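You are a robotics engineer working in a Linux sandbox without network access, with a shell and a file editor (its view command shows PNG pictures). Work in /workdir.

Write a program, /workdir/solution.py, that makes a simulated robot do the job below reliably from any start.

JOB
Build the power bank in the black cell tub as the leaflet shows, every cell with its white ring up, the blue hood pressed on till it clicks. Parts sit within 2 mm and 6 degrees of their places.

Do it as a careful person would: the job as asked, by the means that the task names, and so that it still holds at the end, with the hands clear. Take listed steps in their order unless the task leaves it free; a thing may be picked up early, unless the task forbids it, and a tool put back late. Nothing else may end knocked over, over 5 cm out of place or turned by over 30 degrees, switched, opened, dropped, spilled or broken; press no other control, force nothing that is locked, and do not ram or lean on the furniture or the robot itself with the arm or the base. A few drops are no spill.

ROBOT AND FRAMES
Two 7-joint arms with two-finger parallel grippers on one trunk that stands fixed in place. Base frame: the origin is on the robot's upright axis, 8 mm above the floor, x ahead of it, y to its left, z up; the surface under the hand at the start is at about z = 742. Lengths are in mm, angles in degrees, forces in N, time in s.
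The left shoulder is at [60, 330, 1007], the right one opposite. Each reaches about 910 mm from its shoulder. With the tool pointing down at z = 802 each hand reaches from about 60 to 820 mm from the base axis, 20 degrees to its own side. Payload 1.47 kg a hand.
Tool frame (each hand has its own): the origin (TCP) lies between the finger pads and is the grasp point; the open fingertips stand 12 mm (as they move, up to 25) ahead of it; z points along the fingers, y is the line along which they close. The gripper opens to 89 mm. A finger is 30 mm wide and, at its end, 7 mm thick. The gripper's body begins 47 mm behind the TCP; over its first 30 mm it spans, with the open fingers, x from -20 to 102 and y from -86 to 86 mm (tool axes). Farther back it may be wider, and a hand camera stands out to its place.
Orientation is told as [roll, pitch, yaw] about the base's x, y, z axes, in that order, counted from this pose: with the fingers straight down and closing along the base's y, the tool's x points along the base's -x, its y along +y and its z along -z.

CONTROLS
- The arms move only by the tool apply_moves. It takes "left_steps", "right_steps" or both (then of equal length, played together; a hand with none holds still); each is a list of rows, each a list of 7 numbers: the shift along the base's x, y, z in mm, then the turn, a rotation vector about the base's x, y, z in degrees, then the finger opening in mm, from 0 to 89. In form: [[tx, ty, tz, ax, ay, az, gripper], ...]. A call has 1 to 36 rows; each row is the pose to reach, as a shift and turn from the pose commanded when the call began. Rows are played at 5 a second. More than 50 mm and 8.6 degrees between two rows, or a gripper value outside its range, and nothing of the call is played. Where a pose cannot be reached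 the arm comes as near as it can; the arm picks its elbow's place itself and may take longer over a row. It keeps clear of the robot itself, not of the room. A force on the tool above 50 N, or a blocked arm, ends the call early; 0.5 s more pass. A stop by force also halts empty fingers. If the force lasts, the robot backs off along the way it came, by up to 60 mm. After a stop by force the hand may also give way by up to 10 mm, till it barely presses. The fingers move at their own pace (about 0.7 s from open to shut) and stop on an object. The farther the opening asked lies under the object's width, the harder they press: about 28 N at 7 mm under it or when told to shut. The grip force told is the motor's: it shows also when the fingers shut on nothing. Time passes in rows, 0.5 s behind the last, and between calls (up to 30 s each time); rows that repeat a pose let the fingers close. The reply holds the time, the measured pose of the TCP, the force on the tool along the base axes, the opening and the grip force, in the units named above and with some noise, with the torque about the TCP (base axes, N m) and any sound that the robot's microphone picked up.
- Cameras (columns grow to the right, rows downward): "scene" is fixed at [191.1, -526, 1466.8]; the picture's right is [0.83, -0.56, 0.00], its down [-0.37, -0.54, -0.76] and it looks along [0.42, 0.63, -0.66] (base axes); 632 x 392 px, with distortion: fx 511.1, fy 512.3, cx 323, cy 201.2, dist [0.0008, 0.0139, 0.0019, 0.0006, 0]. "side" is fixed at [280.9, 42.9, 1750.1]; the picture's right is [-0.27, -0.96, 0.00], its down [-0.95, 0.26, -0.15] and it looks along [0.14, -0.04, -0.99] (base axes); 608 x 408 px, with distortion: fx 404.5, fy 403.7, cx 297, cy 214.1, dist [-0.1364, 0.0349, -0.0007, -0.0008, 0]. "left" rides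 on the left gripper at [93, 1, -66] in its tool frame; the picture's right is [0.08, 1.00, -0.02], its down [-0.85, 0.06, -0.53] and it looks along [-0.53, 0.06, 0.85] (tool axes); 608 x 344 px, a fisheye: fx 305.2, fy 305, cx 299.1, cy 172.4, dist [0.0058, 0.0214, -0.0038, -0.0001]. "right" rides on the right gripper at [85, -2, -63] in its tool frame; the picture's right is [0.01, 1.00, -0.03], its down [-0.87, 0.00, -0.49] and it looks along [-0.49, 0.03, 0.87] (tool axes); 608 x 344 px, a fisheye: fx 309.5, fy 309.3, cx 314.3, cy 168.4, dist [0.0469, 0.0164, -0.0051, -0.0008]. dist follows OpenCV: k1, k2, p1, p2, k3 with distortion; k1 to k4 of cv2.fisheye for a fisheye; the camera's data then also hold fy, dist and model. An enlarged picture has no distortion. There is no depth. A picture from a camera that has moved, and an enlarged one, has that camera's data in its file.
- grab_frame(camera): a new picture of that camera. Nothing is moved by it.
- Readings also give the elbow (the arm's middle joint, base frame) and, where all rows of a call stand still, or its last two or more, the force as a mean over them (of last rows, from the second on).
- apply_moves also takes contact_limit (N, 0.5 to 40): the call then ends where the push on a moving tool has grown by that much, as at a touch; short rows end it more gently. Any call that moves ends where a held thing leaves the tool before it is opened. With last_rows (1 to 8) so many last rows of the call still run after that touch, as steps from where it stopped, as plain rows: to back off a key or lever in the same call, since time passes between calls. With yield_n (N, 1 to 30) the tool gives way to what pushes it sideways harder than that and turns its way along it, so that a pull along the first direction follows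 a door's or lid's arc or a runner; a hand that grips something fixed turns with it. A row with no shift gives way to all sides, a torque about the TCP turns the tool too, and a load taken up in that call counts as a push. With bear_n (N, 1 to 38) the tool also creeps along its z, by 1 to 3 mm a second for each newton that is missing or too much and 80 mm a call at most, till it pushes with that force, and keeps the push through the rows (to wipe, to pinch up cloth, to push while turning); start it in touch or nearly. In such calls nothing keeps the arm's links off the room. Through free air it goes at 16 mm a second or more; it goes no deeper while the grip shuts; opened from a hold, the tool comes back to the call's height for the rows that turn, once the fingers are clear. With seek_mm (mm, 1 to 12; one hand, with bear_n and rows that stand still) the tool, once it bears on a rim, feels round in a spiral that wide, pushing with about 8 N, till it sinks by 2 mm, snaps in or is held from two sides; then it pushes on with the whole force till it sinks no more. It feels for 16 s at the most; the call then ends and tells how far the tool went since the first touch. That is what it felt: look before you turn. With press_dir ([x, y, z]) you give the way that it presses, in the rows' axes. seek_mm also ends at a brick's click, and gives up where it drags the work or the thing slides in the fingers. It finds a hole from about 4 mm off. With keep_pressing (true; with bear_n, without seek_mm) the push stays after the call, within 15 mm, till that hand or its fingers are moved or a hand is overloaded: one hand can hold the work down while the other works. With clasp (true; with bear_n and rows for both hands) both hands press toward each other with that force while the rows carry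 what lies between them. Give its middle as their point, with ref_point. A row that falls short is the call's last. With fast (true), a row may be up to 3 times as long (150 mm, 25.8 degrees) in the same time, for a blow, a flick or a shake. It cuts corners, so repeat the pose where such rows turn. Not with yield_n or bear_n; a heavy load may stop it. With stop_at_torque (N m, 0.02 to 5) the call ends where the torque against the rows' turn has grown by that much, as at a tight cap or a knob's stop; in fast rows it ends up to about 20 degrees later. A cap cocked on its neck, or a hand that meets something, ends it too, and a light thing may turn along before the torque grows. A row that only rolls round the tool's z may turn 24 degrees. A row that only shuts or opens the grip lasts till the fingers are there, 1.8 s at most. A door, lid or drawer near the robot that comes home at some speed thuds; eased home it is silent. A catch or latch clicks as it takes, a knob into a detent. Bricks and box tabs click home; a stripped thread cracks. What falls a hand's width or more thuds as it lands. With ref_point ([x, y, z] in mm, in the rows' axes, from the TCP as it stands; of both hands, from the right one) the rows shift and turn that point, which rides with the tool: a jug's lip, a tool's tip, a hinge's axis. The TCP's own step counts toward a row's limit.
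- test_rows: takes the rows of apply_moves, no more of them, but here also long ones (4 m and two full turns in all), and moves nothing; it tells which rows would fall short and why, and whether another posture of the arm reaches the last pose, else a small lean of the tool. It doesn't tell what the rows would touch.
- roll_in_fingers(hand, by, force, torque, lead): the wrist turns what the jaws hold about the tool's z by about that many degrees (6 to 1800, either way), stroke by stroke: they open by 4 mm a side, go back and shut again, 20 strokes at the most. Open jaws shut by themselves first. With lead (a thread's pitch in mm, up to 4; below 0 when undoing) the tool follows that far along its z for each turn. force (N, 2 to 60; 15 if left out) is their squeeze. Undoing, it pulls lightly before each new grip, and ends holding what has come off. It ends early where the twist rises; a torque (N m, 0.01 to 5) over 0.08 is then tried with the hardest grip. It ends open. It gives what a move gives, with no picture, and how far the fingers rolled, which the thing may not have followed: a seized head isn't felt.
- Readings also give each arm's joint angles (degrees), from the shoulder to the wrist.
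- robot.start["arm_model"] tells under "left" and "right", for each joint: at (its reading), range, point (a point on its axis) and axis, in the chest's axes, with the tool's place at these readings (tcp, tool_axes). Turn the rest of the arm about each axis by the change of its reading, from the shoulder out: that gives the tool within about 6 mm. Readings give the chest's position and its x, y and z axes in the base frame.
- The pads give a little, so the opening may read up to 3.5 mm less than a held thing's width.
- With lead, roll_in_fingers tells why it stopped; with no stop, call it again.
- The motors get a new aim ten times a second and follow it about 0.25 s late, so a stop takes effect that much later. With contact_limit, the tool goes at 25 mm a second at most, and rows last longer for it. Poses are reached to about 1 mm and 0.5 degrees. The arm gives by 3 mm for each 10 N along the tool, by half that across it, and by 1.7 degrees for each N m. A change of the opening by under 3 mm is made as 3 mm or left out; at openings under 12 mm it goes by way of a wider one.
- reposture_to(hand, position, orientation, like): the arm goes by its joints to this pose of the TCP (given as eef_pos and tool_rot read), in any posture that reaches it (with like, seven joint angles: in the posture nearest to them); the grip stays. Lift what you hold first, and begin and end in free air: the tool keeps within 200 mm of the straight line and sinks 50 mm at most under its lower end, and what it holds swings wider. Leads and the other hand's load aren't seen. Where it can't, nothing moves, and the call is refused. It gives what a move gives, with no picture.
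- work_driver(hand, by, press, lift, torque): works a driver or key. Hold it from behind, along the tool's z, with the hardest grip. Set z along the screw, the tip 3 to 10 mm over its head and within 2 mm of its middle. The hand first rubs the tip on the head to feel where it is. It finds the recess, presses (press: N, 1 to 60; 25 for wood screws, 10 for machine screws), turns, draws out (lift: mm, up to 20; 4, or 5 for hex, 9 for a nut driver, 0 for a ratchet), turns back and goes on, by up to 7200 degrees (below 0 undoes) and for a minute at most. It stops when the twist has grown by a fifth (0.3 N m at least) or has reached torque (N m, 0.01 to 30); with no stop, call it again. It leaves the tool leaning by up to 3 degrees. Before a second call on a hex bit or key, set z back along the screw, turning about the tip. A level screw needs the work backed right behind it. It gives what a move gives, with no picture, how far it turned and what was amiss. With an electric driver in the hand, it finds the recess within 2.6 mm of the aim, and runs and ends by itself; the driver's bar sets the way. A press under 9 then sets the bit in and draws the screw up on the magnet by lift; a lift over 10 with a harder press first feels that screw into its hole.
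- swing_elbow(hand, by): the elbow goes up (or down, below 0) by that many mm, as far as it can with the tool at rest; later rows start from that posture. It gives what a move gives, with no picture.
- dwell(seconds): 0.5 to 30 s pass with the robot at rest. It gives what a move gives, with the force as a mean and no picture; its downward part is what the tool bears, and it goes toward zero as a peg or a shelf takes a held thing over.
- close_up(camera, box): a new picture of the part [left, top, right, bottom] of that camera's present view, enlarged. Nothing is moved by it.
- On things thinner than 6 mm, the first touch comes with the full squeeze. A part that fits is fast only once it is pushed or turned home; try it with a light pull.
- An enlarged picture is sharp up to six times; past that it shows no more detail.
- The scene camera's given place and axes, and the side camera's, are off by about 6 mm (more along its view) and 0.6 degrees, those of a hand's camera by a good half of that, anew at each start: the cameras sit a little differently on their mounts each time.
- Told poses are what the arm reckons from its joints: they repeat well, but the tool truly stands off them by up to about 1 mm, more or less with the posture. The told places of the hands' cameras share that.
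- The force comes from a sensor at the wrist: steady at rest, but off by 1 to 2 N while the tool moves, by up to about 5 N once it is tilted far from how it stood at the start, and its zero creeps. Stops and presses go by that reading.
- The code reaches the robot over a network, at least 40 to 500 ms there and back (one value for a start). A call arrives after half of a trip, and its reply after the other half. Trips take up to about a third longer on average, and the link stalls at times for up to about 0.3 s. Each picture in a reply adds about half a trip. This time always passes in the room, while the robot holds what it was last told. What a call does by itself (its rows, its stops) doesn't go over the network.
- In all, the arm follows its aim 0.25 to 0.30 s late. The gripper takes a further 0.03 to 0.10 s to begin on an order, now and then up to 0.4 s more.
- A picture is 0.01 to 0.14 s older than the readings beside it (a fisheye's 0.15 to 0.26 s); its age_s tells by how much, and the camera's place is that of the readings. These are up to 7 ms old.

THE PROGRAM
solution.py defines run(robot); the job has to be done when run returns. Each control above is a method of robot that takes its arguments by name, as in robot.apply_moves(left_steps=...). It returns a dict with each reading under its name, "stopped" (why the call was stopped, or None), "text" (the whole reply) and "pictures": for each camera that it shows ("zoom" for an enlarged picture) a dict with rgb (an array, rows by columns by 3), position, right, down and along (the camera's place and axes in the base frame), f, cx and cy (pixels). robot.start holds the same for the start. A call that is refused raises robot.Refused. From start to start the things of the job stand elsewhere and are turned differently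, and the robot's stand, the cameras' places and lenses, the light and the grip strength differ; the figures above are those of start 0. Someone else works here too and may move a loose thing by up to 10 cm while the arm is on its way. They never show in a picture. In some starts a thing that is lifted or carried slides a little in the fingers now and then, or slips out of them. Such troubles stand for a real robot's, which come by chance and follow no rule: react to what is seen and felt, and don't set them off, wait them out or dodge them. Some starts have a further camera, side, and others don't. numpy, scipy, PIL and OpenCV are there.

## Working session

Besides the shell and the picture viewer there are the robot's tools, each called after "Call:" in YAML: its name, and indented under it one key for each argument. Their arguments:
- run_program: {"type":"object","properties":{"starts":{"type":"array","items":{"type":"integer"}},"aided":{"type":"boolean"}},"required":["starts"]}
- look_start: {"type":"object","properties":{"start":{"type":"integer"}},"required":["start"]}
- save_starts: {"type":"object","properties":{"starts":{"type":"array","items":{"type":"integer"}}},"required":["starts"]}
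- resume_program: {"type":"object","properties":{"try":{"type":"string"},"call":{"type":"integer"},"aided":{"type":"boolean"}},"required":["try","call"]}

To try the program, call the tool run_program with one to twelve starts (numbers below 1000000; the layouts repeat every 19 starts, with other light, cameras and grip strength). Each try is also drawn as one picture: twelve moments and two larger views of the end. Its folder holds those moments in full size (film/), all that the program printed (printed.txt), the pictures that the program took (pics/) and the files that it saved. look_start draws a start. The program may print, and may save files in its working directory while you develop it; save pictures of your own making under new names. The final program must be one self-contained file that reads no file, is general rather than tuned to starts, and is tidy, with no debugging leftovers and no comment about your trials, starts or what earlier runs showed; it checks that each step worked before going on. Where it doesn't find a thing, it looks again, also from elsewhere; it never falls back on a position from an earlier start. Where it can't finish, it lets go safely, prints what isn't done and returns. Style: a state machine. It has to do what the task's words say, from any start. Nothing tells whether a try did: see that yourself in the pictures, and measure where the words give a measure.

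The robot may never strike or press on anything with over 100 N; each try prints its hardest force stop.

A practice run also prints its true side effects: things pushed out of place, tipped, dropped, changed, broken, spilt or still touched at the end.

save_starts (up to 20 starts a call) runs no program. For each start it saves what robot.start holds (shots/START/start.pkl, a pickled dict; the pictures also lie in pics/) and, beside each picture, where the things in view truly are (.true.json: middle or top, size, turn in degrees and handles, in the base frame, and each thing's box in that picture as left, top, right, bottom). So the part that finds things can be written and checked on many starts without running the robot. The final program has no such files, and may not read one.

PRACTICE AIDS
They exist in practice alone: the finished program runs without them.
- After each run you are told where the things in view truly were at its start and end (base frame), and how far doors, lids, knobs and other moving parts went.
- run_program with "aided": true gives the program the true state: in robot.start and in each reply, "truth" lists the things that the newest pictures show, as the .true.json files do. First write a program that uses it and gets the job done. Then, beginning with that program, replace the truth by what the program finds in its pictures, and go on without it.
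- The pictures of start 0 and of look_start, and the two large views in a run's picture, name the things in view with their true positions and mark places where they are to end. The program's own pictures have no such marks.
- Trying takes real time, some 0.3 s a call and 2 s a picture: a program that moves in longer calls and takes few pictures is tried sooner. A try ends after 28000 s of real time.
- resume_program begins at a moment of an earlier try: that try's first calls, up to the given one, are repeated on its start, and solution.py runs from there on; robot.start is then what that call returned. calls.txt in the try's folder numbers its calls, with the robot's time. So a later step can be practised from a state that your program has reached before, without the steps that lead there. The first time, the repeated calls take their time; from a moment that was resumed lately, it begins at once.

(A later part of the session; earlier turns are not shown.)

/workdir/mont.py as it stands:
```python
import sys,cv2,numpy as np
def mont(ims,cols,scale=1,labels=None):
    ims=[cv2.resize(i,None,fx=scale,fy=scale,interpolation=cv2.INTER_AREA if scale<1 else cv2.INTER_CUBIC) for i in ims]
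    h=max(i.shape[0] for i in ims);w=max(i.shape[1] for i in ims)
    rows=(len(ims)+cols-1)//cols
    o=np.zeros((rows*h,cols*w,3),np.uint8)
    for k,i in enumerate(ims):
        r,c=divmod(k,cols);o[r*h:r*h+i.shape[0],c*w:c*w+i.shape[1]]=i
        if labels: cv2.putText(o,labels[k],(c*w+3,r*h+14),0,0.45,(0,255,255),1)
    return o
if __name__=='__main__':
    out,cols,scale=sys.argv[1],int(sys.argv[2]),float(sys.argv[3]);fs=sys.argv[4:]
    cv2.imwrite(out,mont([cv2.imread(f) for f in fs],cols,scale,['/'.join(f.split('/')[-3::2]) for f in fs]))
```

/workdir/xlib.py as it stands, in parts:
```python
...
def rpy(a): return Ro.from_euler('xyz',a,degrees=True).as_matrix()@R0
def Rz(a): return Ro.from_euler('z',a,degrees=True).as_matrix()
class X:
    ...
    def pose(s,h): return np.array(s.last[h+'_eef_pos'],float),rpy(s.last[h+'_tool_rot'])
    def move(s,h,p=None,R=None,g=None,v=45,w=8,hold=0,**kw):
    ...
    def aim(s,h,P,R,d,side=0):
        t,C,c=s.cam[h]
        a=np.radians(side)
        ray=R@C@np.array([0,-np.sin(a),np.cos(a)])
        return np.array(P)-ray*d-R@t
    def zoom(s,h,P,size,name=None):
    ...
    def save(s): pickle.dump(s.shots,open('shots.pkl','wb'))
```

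View /tmp/m.png

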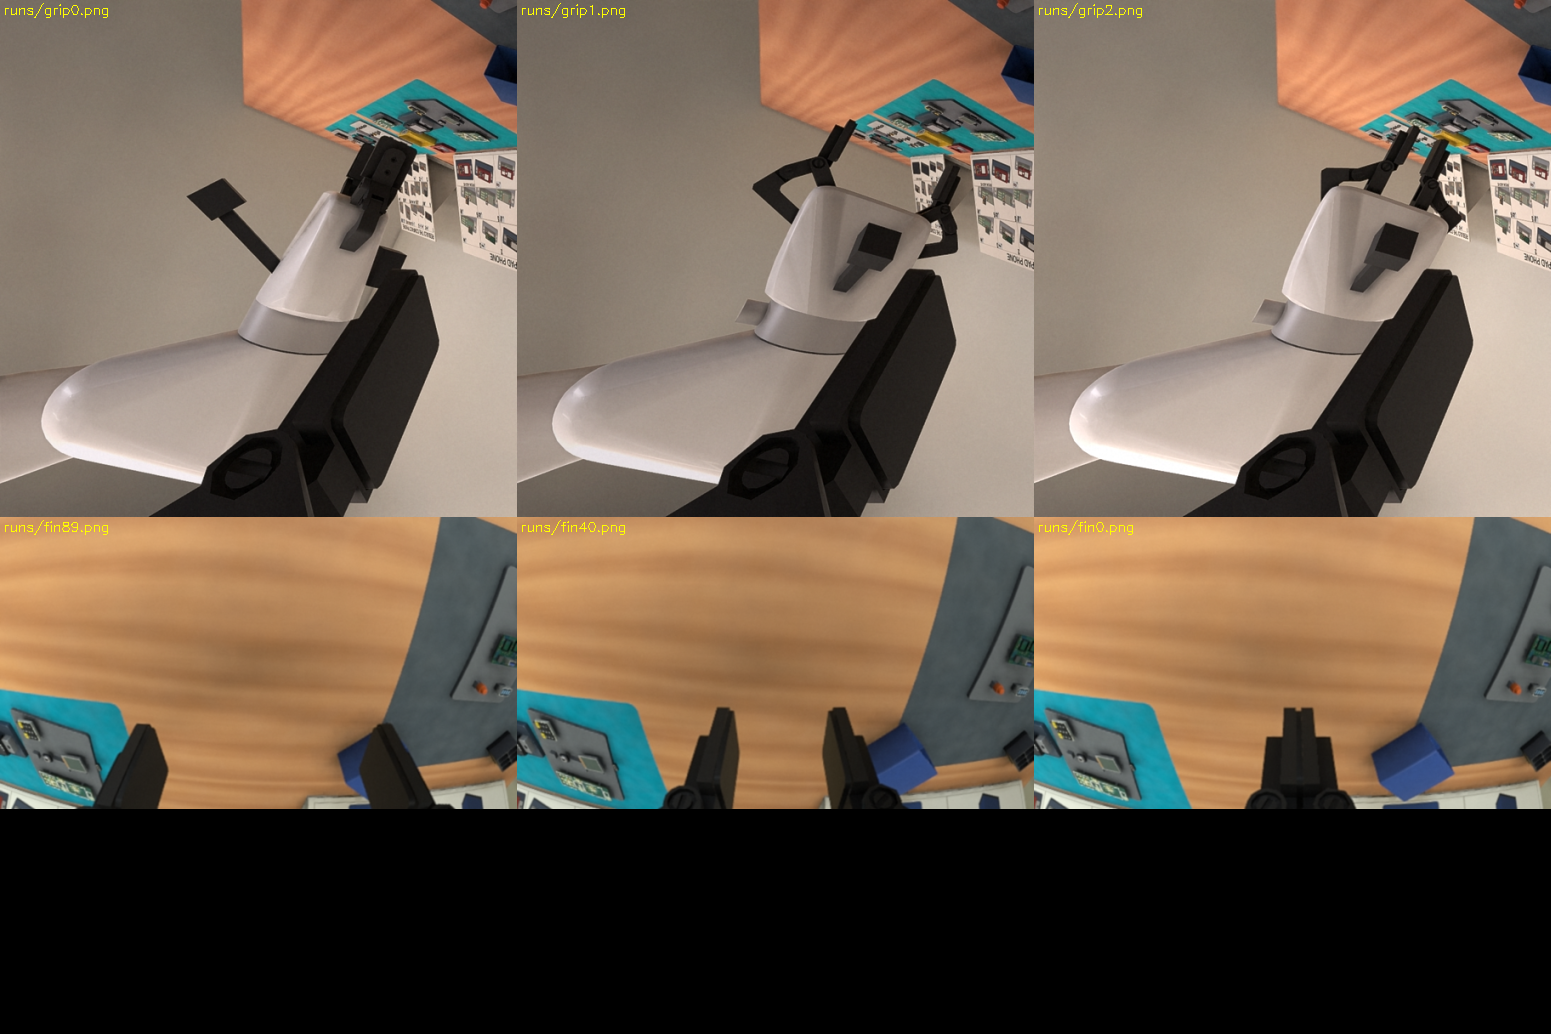

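```bash
cd /workdir; cat xlib.py > solution.py; cat >> solution.py <<'E'
def run(robot):
    x=X(robot); rng=np.random.default_rng(0)
    P=np.mean([t['centre'] for t in x.t('round cell')],0)+[0,0,32]
    park={'left':[330,430,1050],'right':[330,-430,1050]}
    def go(h,P,R,d,side,zmin):
        p=x.aim(h,P,R,d,side)
        while p[2]<zmin: d+=5; p=x.aim(h,P,R,d,side)
        x.move(h,p,R,hold=2)
    for h,o in(('left','right'),('right','left')):
        x.move(o,park[o],rpy([0,0,0]))
        for k in range(20):
            yaw=[20,0,-20,-40,-60,-80,-100,-120,-140,-160,-180,-170,-150,-130,-110,-90,-70,-50,-30,-10][k]
            R=Rz(yaw)@rpy([rng.uniform(-15,15),rng.uniform(-10,25),0])
            go(h,P+rng.uniform(-20,20,3),R,rng.uniform(200,270),8,890)
            z=x.zoom(h,P,170,f'cal_{h}_{k}'); z['q']=x.last[h+'_joint angles']
        x.move(h,[450,-50,1000],rpy([0,0,0]))
    h='right'
    for n,size in [('tub',95),('frame',85),('power board',72),('gauge',32),('button',28),('round cell',75)]:
        t=x.t(n)[-1]; P=np.array(t['centre'])
        for k,(rot,side) in enumerate([([0,15,0],14),([0,-25,20],8),([0,-15,-70],8),([0,-5,-160],8)]):
            go(h,P,rpy(rot),150,side,868)
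            z=x.zoom(h,P,size,n.split()[-1]+str(k)); z['q']=x.last[h+'_joint angles']
        x.move(h,None,rpy([0,0,-70]))
    t=x.t('hood')[0]; P=np.array(t['centre'])
    for k,rot in enumerate([[0,15,0],[0,-30,10],[0,-25,-40],[0,-20,-100],[0,-20,-163]]):
        go(h,P,rpy(rot),190,8,865)
        x.zoom(h,P,125,'hood'+str(k))
    x.shots['truth']=x.T; x.shots['arm']=robot.start['arm_model']
    x.save()
E
```

```text
(no output)
```

Call:
run_program:
  starts: [8]
  aided: true

```text
start 8: the program ran to its end; ended at 217 s after 148 calls; force stops 0; side effects: none; picture: runs/005_start8/film.png
truly, at the start (base frame, mm): black cell tub middle [387.0, 32.0, 762.0], turned -152.0 degrees; green round cell middle [319.0, 196.0, 784.0], turned 127.0 degrees; green round cell middle [327.0, 150.0, 784.0], turned 153.0 degrees; green round cell middle [365.0, 203.0, 784.0], turned 124.0 degrees; green round cell middle [372.0, 158.0, 784.0], turned -38.0 degrees; green round cell middle [410.0, 211.0, 784.0], turned 123.0 degrees; green round cell middle [417.0, 166.0, 784.0], turned -163.0 degrees; white contact frame middle [387.0, -133.0, 758.0], turned 140.0 degrees; power board middle [438.0, -96.0, 766.0], turned 167.0 degrees; charge gauge middle [448.0, -53.0, 765.0], turned -44.0 degrees; orange push button middle [485.0, -88.0, 767.0], turned 141.0 degrees; blue hood middle [504.0, 56.0, 771.0], turned -73.0 degrees; grey board rest middle [426.0, -111.0, 754.0], turned -44.0 degrees; grey cell rack middle [368.0, 181.0, 757.0], turned -80.0 degrees; leaflet middle [762.0, 53.0, 874.0], turned -96.0 degrees
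truly, at the end (base frame, mm): black cell tub middle [387.0, 32.0, 762.0], turned -152.0 degrees; green round cell middle [319.0, 196.0, 784.0], turned 127.0 degrees; green round cell middle [327.0, 150.0, 784.0], turned 153.0 degrees; green round cell middle [365.0, 203.0, 784.0], turned 124.0 degrees; green round cell middle [372.0, 158.0, 784.0], turned -38.0 degrees; green round cell middle [410.0, 211.0, 784.0], turned 123.0 degrees; green round cell middle [417.0, 166.0, 784.0], turned -163.0 degrees; white contact frame middle [387.0, -133.0, 758.0], turned 140.0 degrees; power board middle [438.0, -96.0, 766.0], turned 167.0 degrees; charge gauge middle [448.0, -53.0, 765.0], turned -44.0 degrees; orange push button middle [485.0, -88.0, 767.0], turned 141.0 degrees; blue hood middle [504.0, 56.0, 771.0], turned -73.0 degrees; leaflet middle [762.0, 53.0, 874.0], turned -96.0 degrees; grey cell rack middle [368.0, 181.0, 757.0], turned -80.0 degrees; grey board rest middle [426.0, -111.0, 754.0], turned -44.0 degrees
off [ 20.7 -73.1 -16.9]
off [16.3  5.7  7.9]
off [  2.9 -65.3  18.4]
off [  6.4 -63.6 -24.4]
off [ 68.1 -11.9 -39. ]
off [ 61.8 -22.7 -43.6]
off [ 37.5 -75.8 -32. ]
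off [  6.3 -28.4 -13.2]
off [-0.8 -5.5 -1.9]
```

```bash
cd /workdir; R=runs/005_start8; python3 mont.py /tmp/m.png 6 0.42 $R/cal_left_{0,5,10}.png $R/cal_right_{0,5,10}.png $R/hood{0,1,2,3,4}.png $R/tub{0,1,2}.png $R/board{0,1,2,3}.png
```

```text
(no output)
```

View /tmp/m.png

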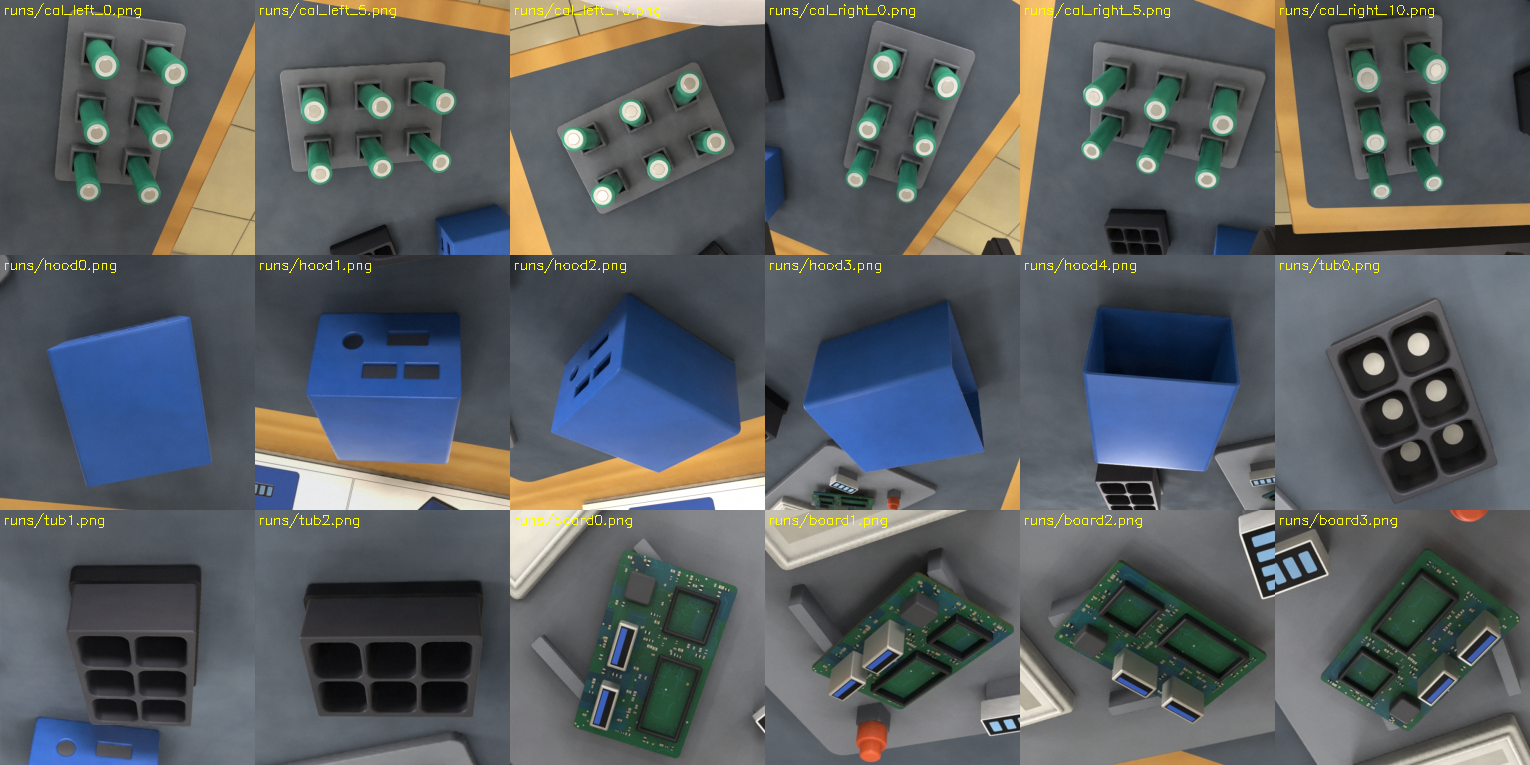

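```bash
cd /workdir; cat > cal1.py <<'E'
import pickle,sys,numpy as np,cv2
from scipy.optimize import least_squares
from scipy.spatial.transform import Rotation as Ro
from scipy import ndimage as ni
S=pickle.load(open('runs/005_start8/shots.pkl','rb'))
T=[t for t in S['truth'] if 'round cell' in t['name']]
P0=np.array([[*t['centre'][:2],t['foot_top_z'][1]] for t in T])
def cam(z,c=np.zeros(6)):
    C=np.array([z['right'],z['down'],z['along']]).T
    u,_,vt=np.linalg.svd(C); C=u@vt
    return z['position']+C@c[:3], C@Ro.from_rotvec(c[3:],degrees=True).as_matrix()
def proj(z,P,c=np.zeros(6)):
    p,C=cam(z,c); q=(P-p)@C
    return q[...,:2]/q[...,2:]*z['f']+[z['cx'],z['cy']]
def rings(z):
    im=z['rgb'].astype(np.float32); out=[]
    red=im[...,0]
    for i,P in enumerate(P0):
        u=proj(z,P); r=6.6*z['f']/np.linalg.norm(P-z['position'])
        m=(red>150)&(im[...,2]>120); m=ni.binary_fill_holes(m); l,n=ni.label(m)
        best=None
        for k,sl in enumerate(ni.find_objects(l)):
            ys,xs=np.nonzero(l[sl]==k+1); a=len(ys)
            if not .4<a/(np.pi*r*r)<2: continue
            c=np.array([xs.mean()+sl[1].start,ys.mean()+sl[0].start])
            if np.linalg.norm(c-u)<2.5*r: best=c
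        if best is None or best.min()<r*1.5 or best.max()>608-r*1.5: continue
        a=np.linspace(0,2*np.pi,60,endpoint=False); d=np.c_[np.cos(a),np.sin(a)]; t=np.arange(.55*r,1.5*r,.25)
        pts=best+d[:,None]*t[None,:,None]
        v=ni.map_coordinates(red,[pts[...,1],pts[...,0]],order=1); g=ni.gaussian_filter1d(v,3,axis=1,order=1)
        e=pts[np.arange(60),g.argmin(1)]
        el=cv2.fitEllipse(e.astype(np.float32)); out.append((i,np.array(el[0]),e))
    return out
if __name__=='__main__':
  res={}
  for h in('left','right'):
    Z=[S[f'cal_{h}_{k}'] for k in range(20)]; O=[rings(z) for z in Z]
    a=np.linspace(0,2*np.pi,24,endpoint=False); ring=6.5*np.c_[np.cos(a),np.sin(a),0*a]
    def f(x,ks):
        r=[]
        for k in ks:
            for i,u,e in O[k]:
                w=proj(Z[k],x[6:].reshape(6,3)[i]+ring,x[:6]); w=(w.max(0)+w.min(0))/2
                r+=list((proj(Z[k],x[6:].reshape(6,3)[i],x[:6])-u)*np.linalg.norm(P0[i]-Z[k]['position'])/Z[k]['f'])
        return np.array(r)
    for ks in (range(0,20,2),range(1,20,2),range(5),range(5,10),range(20)):
        s=least_squares(f,np.r_[np.zeros(6),P0.ravel()],args=(ks,))
        print(h,s.x[:6].round(2),'rms',s.fun.std().round(3),(s.x[6:].reshape(6,3)-P0).mean(0).round(2))
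    print([ (len(O[k]),*f(s.x,[k]).reshape(-1,2).mean(0).round(2).tolist()) for k in range(20)])
    print(s.x[6:].reshape(6,3).round(2)); res[h]=s.x[:6]
    print([np.round(z['tool'][1].T@(z['position']-z['tool'][0]),1).tolist() for z in Z[:6]])
  pickle.dump(res,open('cal8.pkl','wb'))
E
python3 cal1.py
```

```text
left [-2.02 -2.66 12.11  0.47 -0.11 -0.4 ] rms 0.125 [-0.26  0.06 -0.83]
left [-2.56 -2.15 11.43  0.53 -0.03 -0.15] rms 0.218 [-0.38 -0.05 -1.17]
left [-3.36 -1.25 11.6   0.54  0.24  0.57] rms 0.073 [-0.03  0.42  1.7 ]
left [ 2.58  4.92 10.83  2.12 -1.01  1.87] rms 0.026 [ 1.86 -1.05  1.18]
left [-2.45 -2.08 11.4   0.57 -0.04 -0.2 ] rms 0.196 [-0.35  0.04 -0.89]
[(6, 0.0, -0.28), (6, -0.03, 0.35), (6, -0.39, 0.06), (6, 0.04, 0.78), (6, 0.1, 0.08), (6, -0.2, -0.26), (6, 0.15, -0.05), (6, -0.01, 0.12), (6, -0.02, 0.03), (6, -0.01, 0.02), (6, -0.0, 0.03), (6, -0.03, 0.02), (6, -0.0, 0.01), (6, -0.01, 0.03), (6, -0.01, 0.02), (6, -0.02, -0.03), (6, -0.06, -0.24), (6, 0.08, -0.24), (6, 0.18, -0.21), (6, 0.23, -0.25)]
[[318.77 195.74 814.34]
 [326.43 150.37 814.3 ]
 [364.14 203.4  814.14]
 [371.81 158.   814.11]
 [409.57 211.08 813.89]
 [417.21 165.66 813.87]]
[[83.0, 0.9, -63.4], [82.7, 1.0, -63.0], [82.8, 1.3, -63.5], [83.4, 1.1, -63.1], [83.0, 1.4, -63.1], [83.0, 1.3, -63.7]]
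right [-3.35 -4.34  2.33  0.08 -0.05  0.06] rms 0.177 [ 0.6  -0.   -0.41]
right [-5.02 -4.17  3.11  0.21  0.36  0.22] rms 0.19 [ 0.63  0.22 -0.26]
right [-3.24 -5.27  4.63 -0.12  0.01  0.14] rms 0.132 [0.63 0.31 0.41]
right [-3.61 -4.    4.31  0.28  0.06  0.07] rms 0.085 [ 0.74  0.35 -0.19]
right [-4.39 -3.94  2.73  0.23  0.21  0.14] rms 0.219 [ 0.64  0.12 -0.35]
[(6, 0.33, -0.1), (6, -0.2, -0.17), (6, -0.02, 0.51), (6, 0.07, 0.14), (6, 0.04, 0.15), (6, -0.15, -0.13), (6, 0.21, 0.15), (6, 0.1, 0.25), (6, 0.04, 0.01), (6, 0.09, -0.09), (6, -0.35, 0.21), (6, -0.07, -0.29), (5, -0.09, 0.03), (6, 0.24, -0.05), (6, -0.19, -0.18), (6, 0.12, 0.03), (6, 0.02, 0.05), (6, -0.28, -0.36), (6, -0.3, 0.18), (6, 0.37, -0.33)]
[[320.23 195.82 814.64]
 [327.68 150.82 814.59]
 [365.24 203.32 814.75]
 [372.73 158.26 814.55]
 [410.24 210.78 814.76]
 [417.72 165.75 814.58]]
[[85.8, 4.1, -66.5], [85.4, 4.7, -66.2], [86.0, 4.2, -66.2], [85.8, 4.4, -66.7], [85.9, 4.3, -66.4], [85.8, 4.4, -66.7]]
```

```bash
cd /workdir; cat > ortho.py <<'E'
from cal1 import *
from mont import mont
c=pickle.load(open('cal8.pkl','rb'))['right']
def tr(n): return [t for t in S['truth'] if n in t['name']][-1]
def ortho(z,t,h,half,n=500):
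    a=np.radians(t['yaw']); R=np.array([[np.cos(a),-np.sin(a)],[np.sin(a),np.cos(a)]])
    ny=int(n*.76); k=2*half/n
    X,Y=np.meshgrid((np.arange(n)-n/2)*k,-(np.arange(ny)-ny/2)*k)
    P=np.dstack([np.dstack([X,Y])@R.T+t['centre'][:2],np.full_like(X,h)])
    u=proj(z,P,c).astype(np.float32)
    im=cv2.remap(z['rgb'][...,::-1].copy(),u[...,0],u[...,1],cv2.INTER_CUBIC)
    im=(255*(im/255.)**.7).astype(np.uint8)
    st=5 if half>20 else 2
    for v in range(-40,41,st):
        x=int(round(v/k+n/2)); y=int(round(-v/k+ny/2))
        cv2.line(im,(x,ny-1),(x,ny-8),(0,255,255)); cv2.line(im,(0,y),(8,y),(0,255,255))
        if v%(2*st)==0: cv2.putText(im,str(v),(x-8,ny-10),0,.35,(0,255,255)); cv2.putText(im,str(v),(10,y+4),0,.35,(0,255,255))
    return im
if __name__=='__main__':
    L=[('tub','tub0',776.2,38),('tub','tub2',776.2,38),('frame','frame0',760,38),('frame','frame2',760,38),('power board','board0',762,32),('power board','board3',771.2,32),('gauge','gauge0',768.3,14),('button','button0',772.5,12),('button','button1',772.5,16)]
    for n in ('tub','frame','power board','gauge','button','hood','rest','rack'): print(tr(n))
    cv2.imwrite('/tmp/m.png',mont([ortho(S[v],tr(n),h,hf) for n,v,h,hf in L],3))
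E
python3 ortho.py
```

```text
{'name': 'black cell tub', 'centre': [387.0, 32.0, 762.0], 'size': [66.0, 46.0, 29.0], 'yaw': -152.0, 'tilt': 0, 'foot_top_z': [748.0, 776.0]}
{'name': 'white contact frame', 'centre': [387.0, -133.0, 758.0], 'size': [62.0, 43.0, 9.0], 'yaw': 140.0, 'tilt': 0, 'foot_top_z': [754.0, 763.0]}
{'name': 'power board', 'centre': [438.0, -96.0, 766.0], 'size': [53.0, 34.0, 11.0], 'yaw': 167.0, 'tilt': 0, 'foot_top_z': [761.0, 772.0]}
{'name': 'charge gauge', 'centre': [448.0, -53.0, 765.0], 'size': [21.0, 11.0, 7.0], 'yaw': -44.0, 'tilt': 0, 'foot_top_z': [761.0, 768.0]}
{'name': 'orange push button', 'centre': [485.0, -88.0, 767.0], 'size': [11.0, 11.0, 12.0], 'yaw': 141.0, 'tilt': 0, 'foot_top_z': [761.0, 773.0]}
{'name': 'blue hood', 'centre': [504.0, 56.0, 771.0], 'size': [66.0, 46.0, 71.0], 'yaw': -73.0, 'tilt': 90, 'foot_top_z': [748.0, 794.0]}
{'name': 'grey board rest', 'centre': [426.0, -111.0, 754.0], 'size': [112.0, 168.0, 13.0], 'yaw': -44.0, 'tilt': 0, 'foot_top_z': [748.0, 761.0]}
{'name': 'grey cell rack', 'centre': [368.0, 181.0, 757.0], 'size': [92.0, 143.0, 19.0], 'yaw': -80.0, 'tilt': 0, 'foot_top_z': [748.0, 767.0]}
```

View /tmp/m.png

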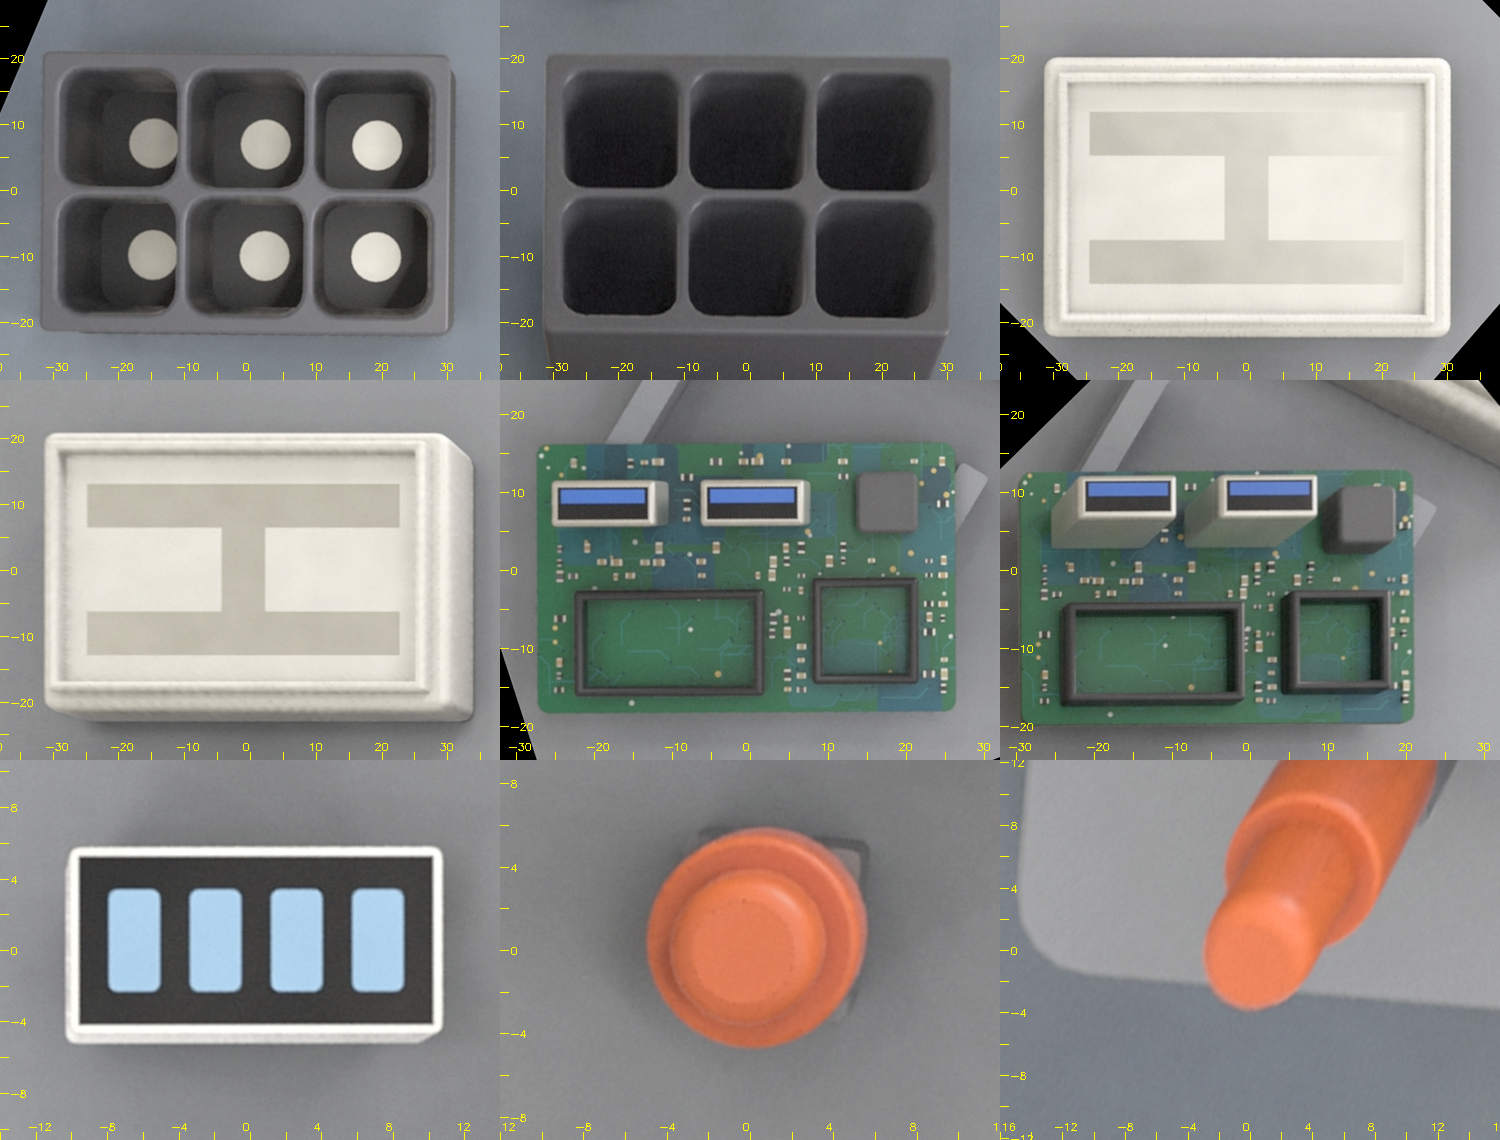

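```bash
cd /workdir; cat xlib.py > solution.py; cat >> solution.py <<'E'
def run(robot):
    x=X(robot); h='right'; rng=np.random.default_rng(1)
    def e(): return ' '.join('%.1f'%v for v in x.pose(h)[0]-x.cmd[h][0])
    x.move('left',[330,430,1050])
    for P in ([450,-100,900],[520,20,880]):
        x.move(h,P,rpy([0,0,-30])); o=[e()]
        for i in range(10): x.last=robot.dwell(seconds=0.5); o.append(e())
        print('dwell',' | '.join(o))
        o=[]
        for i in range(8): x.move(h); o.append(e())
        print('zero',' | '.join(o))
        for v,hold in ((10,0),(2,0),(0.5,0),(2,3),(2,8)):
            o=[]
            for i in range(6):
                x.move(h,np.array(P)+rng.uniform(-3,3,3)); x.move(h,x.cmd[h][0]-[0,0,8],v=v,hold=hold); o.append(e())
            print('down',v,hold,' | '.join(o))
        o=[]
        for i in range(14): x.move(h,x.cmd[h][0]-[0,0,1],v=.5); o.append(e())
        print('steps',' | '.join(o))
        o=[]
        for i in range(10): x.move(h,x.cmd[h][0]-[0,0,2],v=.5,contact_limit=4); o.append(e())
        print('cl',' | '.join(o))
E
```

```text
(no output)
```

Call:
run_program:
  starts: [8]
  aided: true

```text
start 8: the program ran to its end; ended at 313 s after 207 calls; force stops 0; side effects: none; picture: runs/006_start8/film.png
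truly, at the start (base frame, mm): black cell tub middle [387.0, 32.0, 762.0], turned -152.0 degrees; green round cell middle [319.0, 196.0, 784.0], turned 127.0 degrees; green round cell middle [327.0, 150.0, 784.0], turned 153.0 degrees; green round cell middle [365.0, 203.0, 784.0], turned 124.0 degrees; green round cell middle [372.0, 158.0, 784.0], turned -38.0 degrees; green round cell middle [410.0, 211.0, 784.0], turned 123.0 degrees; green round cell middle [417.0, 166.0, 784.0], turned -163.0 degrees; white contact frame middle [387.0, -133.0, 758.0], turned 140.0 degrees; power board middle [438.0, -96.0, 766.0], turned 167.0 degrees; charge gauge middle [448.0, -53.0, 765.0], turned -44.0 degrees; orange push button middle [485.0, -88.0, 767.0], turned 141.0 degrees; blue hood middle [504.0, 56.0, 771.0], turned -73.0 degrees; grey board rest middle [426.0, -111.0, 754.0], turned -44.0 degrees; grey cell rack middle [368.0, 181.0, 757.0], turned -80.0 degrees; leaflet middle [762.0, 53.0, 874.0], turned -96.0 degrees
truly, at the end (base frame, mm): black cell tub middle [387.0, 32.0, 762.0], turned -152.0 degrees; green round cell middle [319.0, 196.0, 784.0], turned 127.0 degrees; green round cell middle [327.0, 150.0, 784.0], turned 153.0 degrees; green round cell middle [365.0, 203.0, 784.0], turned 124.0 degrees; green round cell middle [372.0, 158.0, 784.0], turned -38.0 degrees; green round cell middle [410.0, 211.0, 784.0], turned 123.0 degrees; green round cell middle [417.0, 166.0, 784.0], turned -163.0 degrees; white contact frame middle [387.0, -133.0, 758.0], turned 140.0 degrees; power board middle [438.0, -96.0, 766.0], turned 167.0 degrees; charge gauge middle [448.0, -53.0, 765.0], turned -44.0 degrees; orange push button middle [485.0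, -88.0, 767.0], turned 141.0 degrees; blue hood middle [504.0, 56.0, 771.0], turned -73.0 degrees; grey board rest middle [426.0, -111.0, 754.0], turned -44.0 degrees; grey cell rack middle [368.0, 181.0, 757.0], turned -80.0 degrees; leaflet middle [762.0, 53.0, 874.0], turned -96.0 degrees
dwell 0.4 -0.4 0.2 | 0.3 -0.1 0.1 | 0.3 -0.1 0.1 | 0.3 -0.1 0.1 | 0.3 -0.1 0.1 | 0.4 -0.1 0.1 | 0.3 -0.1 0.1 | 0.3 -0.1 0.1 | 0.3 -0.1 0.1 | 0.3 -0.1 0.1 | 0.3 -0.1 0.1
zero 0.3 -0.1 0.1 | 0.3 -0.1 0.1 | 0.3 -0.1 0.1 | 0.3 -0.1 0.1 | 0.3 -0.1 0.1 | 0.3 -0.1 0.1 | 0.4 -0.1 0.1 | 0.3 -0.1 0.1
down 10 0 -0.1 -0.4 -0.3 | -0.1 0.0 0.1 | 0.4 -0.1 0.4 | -0.3 -0.0 -0.1 | 0.5 -0.3 0.5 | 0.2 -0.3 0.5
down 2 0 0.1 -0.3 0.2 | -0.2 0.1 0.0 | -0.7 0.3 -0.3 | 0.2 -0.3 -0.2 | -0.1 -0.2 0.1 | -0.2 0.1 0.3
down 0.5 0 0.3 -0.5 -0.1 | -0.1 -0.2 0.2 | 0.5 -0.2 0.1 | -0.2 -0.1 -0.1 | 0.0 0.1 0.6 | -0.3 -0.0 0.3
down 2 3 -0.2 0.1 0.7 | -0.6 -0.2 0.6 | -0.2 0.1 0.2 | 0.5 -0.1 0.2 | 0.3 -0.2 0.1 | -0.2 -0.0 0.3
down 2 8 -0.1 0.4 0.3 | -0.6 0.2 0.4 | 0.0 0.1 0.2 | 0.3 0.5 0.2 | -0.2 -0.6 0.3 | 0.2 0.4 0.3
steps 0.0 0.4 0.5 | 0.0 0.3 0.5 | -0.1 0.4 0.3 | 0.0 0.3 0.4 | 0.0 0.2 0.4 | 0.1 0.2 0.1 | 0.0 0.3 0.2 | 0.0 0.3 -0.0 | -0.2 0.2 0.2 | -0.1 0.1 0.1 | 0.1 0.0 0.1 | 0.0 0.0 0.1 | 0.1 -0.1 -0.1 | -0.2 -0.1 0.2
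cl 0.0 -0.1 0.3 | -0.1 -0.1 0.2 | 0.0 0.0 -0.0 | 0.2 0.3 0.6 | 0.2 0.1 0.4 | 0.3 0.3 0.5 | 0.1 0.2 -0.1 | 0.1 0.2 0.1 | 0.3 0.2 0.3 | 0.2 0.4 0.3
dwell 0.6 0.1 0.4 | 0.1 0.2 0.2 | 0.1 0.2 0.2 | 0.1 0.2 0.2 | 0.1 0.1 0.2 | 0.1 0.1 0.2 | 0.1 0.2 0.2 | 0.1 0.1 0.2 | 0.1 0.1 0.2 | 0.1 0.1 0.2 | 0.1 0.1 0.2
zero 0.1 0.1 0.2 | 0.1 0.1 0.2 | 0.1 0.1 0.2 | 0.1 0.1 0.2 | 0.1 0.1 0.2 | 0.1 0.2 0.2 | 0.1 0.1 0.2 | 0.1 0.2 0.2
down 10 0 -0.1 0.1 0.1 | 0.3 0.6 0.3 | -0.0 -0.4 -0.1 | 0.0 0.3 0.1 | 0.4 -0.1 0.0 | 0.1 0.2 0.2
down 2 0 -0.2 0.3 -0.1 | 0.1 0.3 -0.3 | -0.2 -0.2 -0.1 | -0.5 0.4 0.4 | 0.1 0.1 0.5 | 0.1 0.3 0.3
down 0.5 0 -0.1 -0.2 0.3 | -0.3 0.2 0.0 | -0.3 0.5 -0.3 | 0.4 -0.3 0.6 | -0.3 -0.3 0.0 | -0.1 -0.3 -0.1
down 2 3 0.4 -0.0 0.2 | 0.2 0.0 0.1 | -0.3 -0.0 0.6 | 0.2 -0.1 0.1 | -0.3 -0.1 0.3 | -0.4 -0.3 0.4
down 2 8 0.1 -0.1 0.7 | -0.4 0.0 0.5 | -0.2 0.1 0.8 | 0.1 0.3 0.4 | 0.0 -0.0 0.4 | -0.2 -0.1 0.6
steps -0.4 -0.2 0.2 | -0.3 -0.0 0.4 | -0.2 -0.1 0.3 | -0.5 -0.2 0.1 | -0.2 -0.1 -0.0 | -0.4 -0.1 0.2 | -0.3 -0.2 0.2 | -0.4 -0.2 0.1 | -0.2 0.1 -0.0 | -0.2 -0.0 0.1 | -0.3 -0.1 -0.0 | -0.3 0.1 -0.1 | -0.2 -0.2 -0.2 | -0.6 0.1 -0.1
cl -0.3 -0.2 0.3 | -0.2 -0.0 0.1 | 0.0 0.1 0.4 | 0.1 0.1 0.5 | 0.3 0.2 0.5 | 0.3 -0.0 0.3 | 0.2 0.1 0.6 | 0.3 0.1 0.6 | 0.3 0.2 0.4 | 0.4 0.1 0.4
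```

```bash
cd /workdir; head -9 runs/006_start8/printed.txt
```

```text
dwell 0.4 -0.4 0.2 | 0.3 -0.1 0.1 | 0.3 -0.1 0.1 | 0.3 -0.1 0.1 | 0.3 -0.1 0.1 | 0.4 -0.1 0.1 | 0.3 -0.1 0.1 | 0.3 -0.1 0.1 | 0.3 -0.1 0.1 | 0.3 -0.1 0.1 | 0.3 -0.1 0.1
zero 0.3 -0.1 0.1 | 0.3 -0.1 0.1 | 0.3 -0.1 0.1 | 0.3 -0.1 0.1 | 0.3 -0.1 0.1 | 0.3 -0.1 0.1 | 0.4 -0.1 0.1 | 0.3 -0.1 0.1
down 10 0 -0.1 -0.4 -0.3 | -0.1 0.0 0.1 | 0.4 -0.1 0.4 | -0.3 -0.0 -0.1 | 0.5 -0.3 0.5 | 0.2 -0.3 0.5
down 2 0 0.1 -0.3 0.2 | -0.2 0.1 0.0 | -0.7 0.3 -0.3 | 0.2 -0.3 -0.2 | -0.1 -0.2 0.1 | -0.2 0.1 0.3
down 0.5 0 0.3 -0.5 -0.1 | -0.1 -0.2 0.2 | 0.5 -0.2 0.1 | -0.2 -0.1 -0.1 | 0.0 0.1 0.6 | -0.3 -0.0 0.3
down 2 3 -0.2 0.1 0.7 | -0.6 -0.2 0.6 | -0.2 0.1 0.2 | 0.5 -0.1 0.2 | 0.3 -0.2 0.1 | -0.2 -0.0 0.3
down 2 8 -0.1 0.4 0.3 | -0.6 0.2 0.4 | 0.0 0.1 0.2 | 0.3 0.5 0.2 | -0.2 -0.6 0.3 | 0.2 0.4 0.3
steps 0.0 0.4 0.5 | 0.0 0.3 0.5 | -0.1 0.4 0.3 | 0.0 0.3 0.4 | 0.0 0.2 0.4 | 0.1 0.2 0.1 | 0.0 0.3 0.2 | 0.0 0.3 -0.0 | -0.2 0.2 0.2 | -0.1 0.1 0.1 | 0.1 0.0 0.1 | 0.0 0.0 0.1 | 0.1 -0.1 -0.1 | -0.2 -0.1 0.2
cl 0.0 -0.1 0.3 | -0.1 -0.1 0.2 | 0.0 0.0 -0.0 | 0.2 0.3 0.6 | 0.2 0.1 0.4 | 0.3 0.3 0.5 | 0.1 0.2 -0.1 | 0.1 0.2 0.1 | 0.3 0.2 0.3 | 0.2 0.4 0.3
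```

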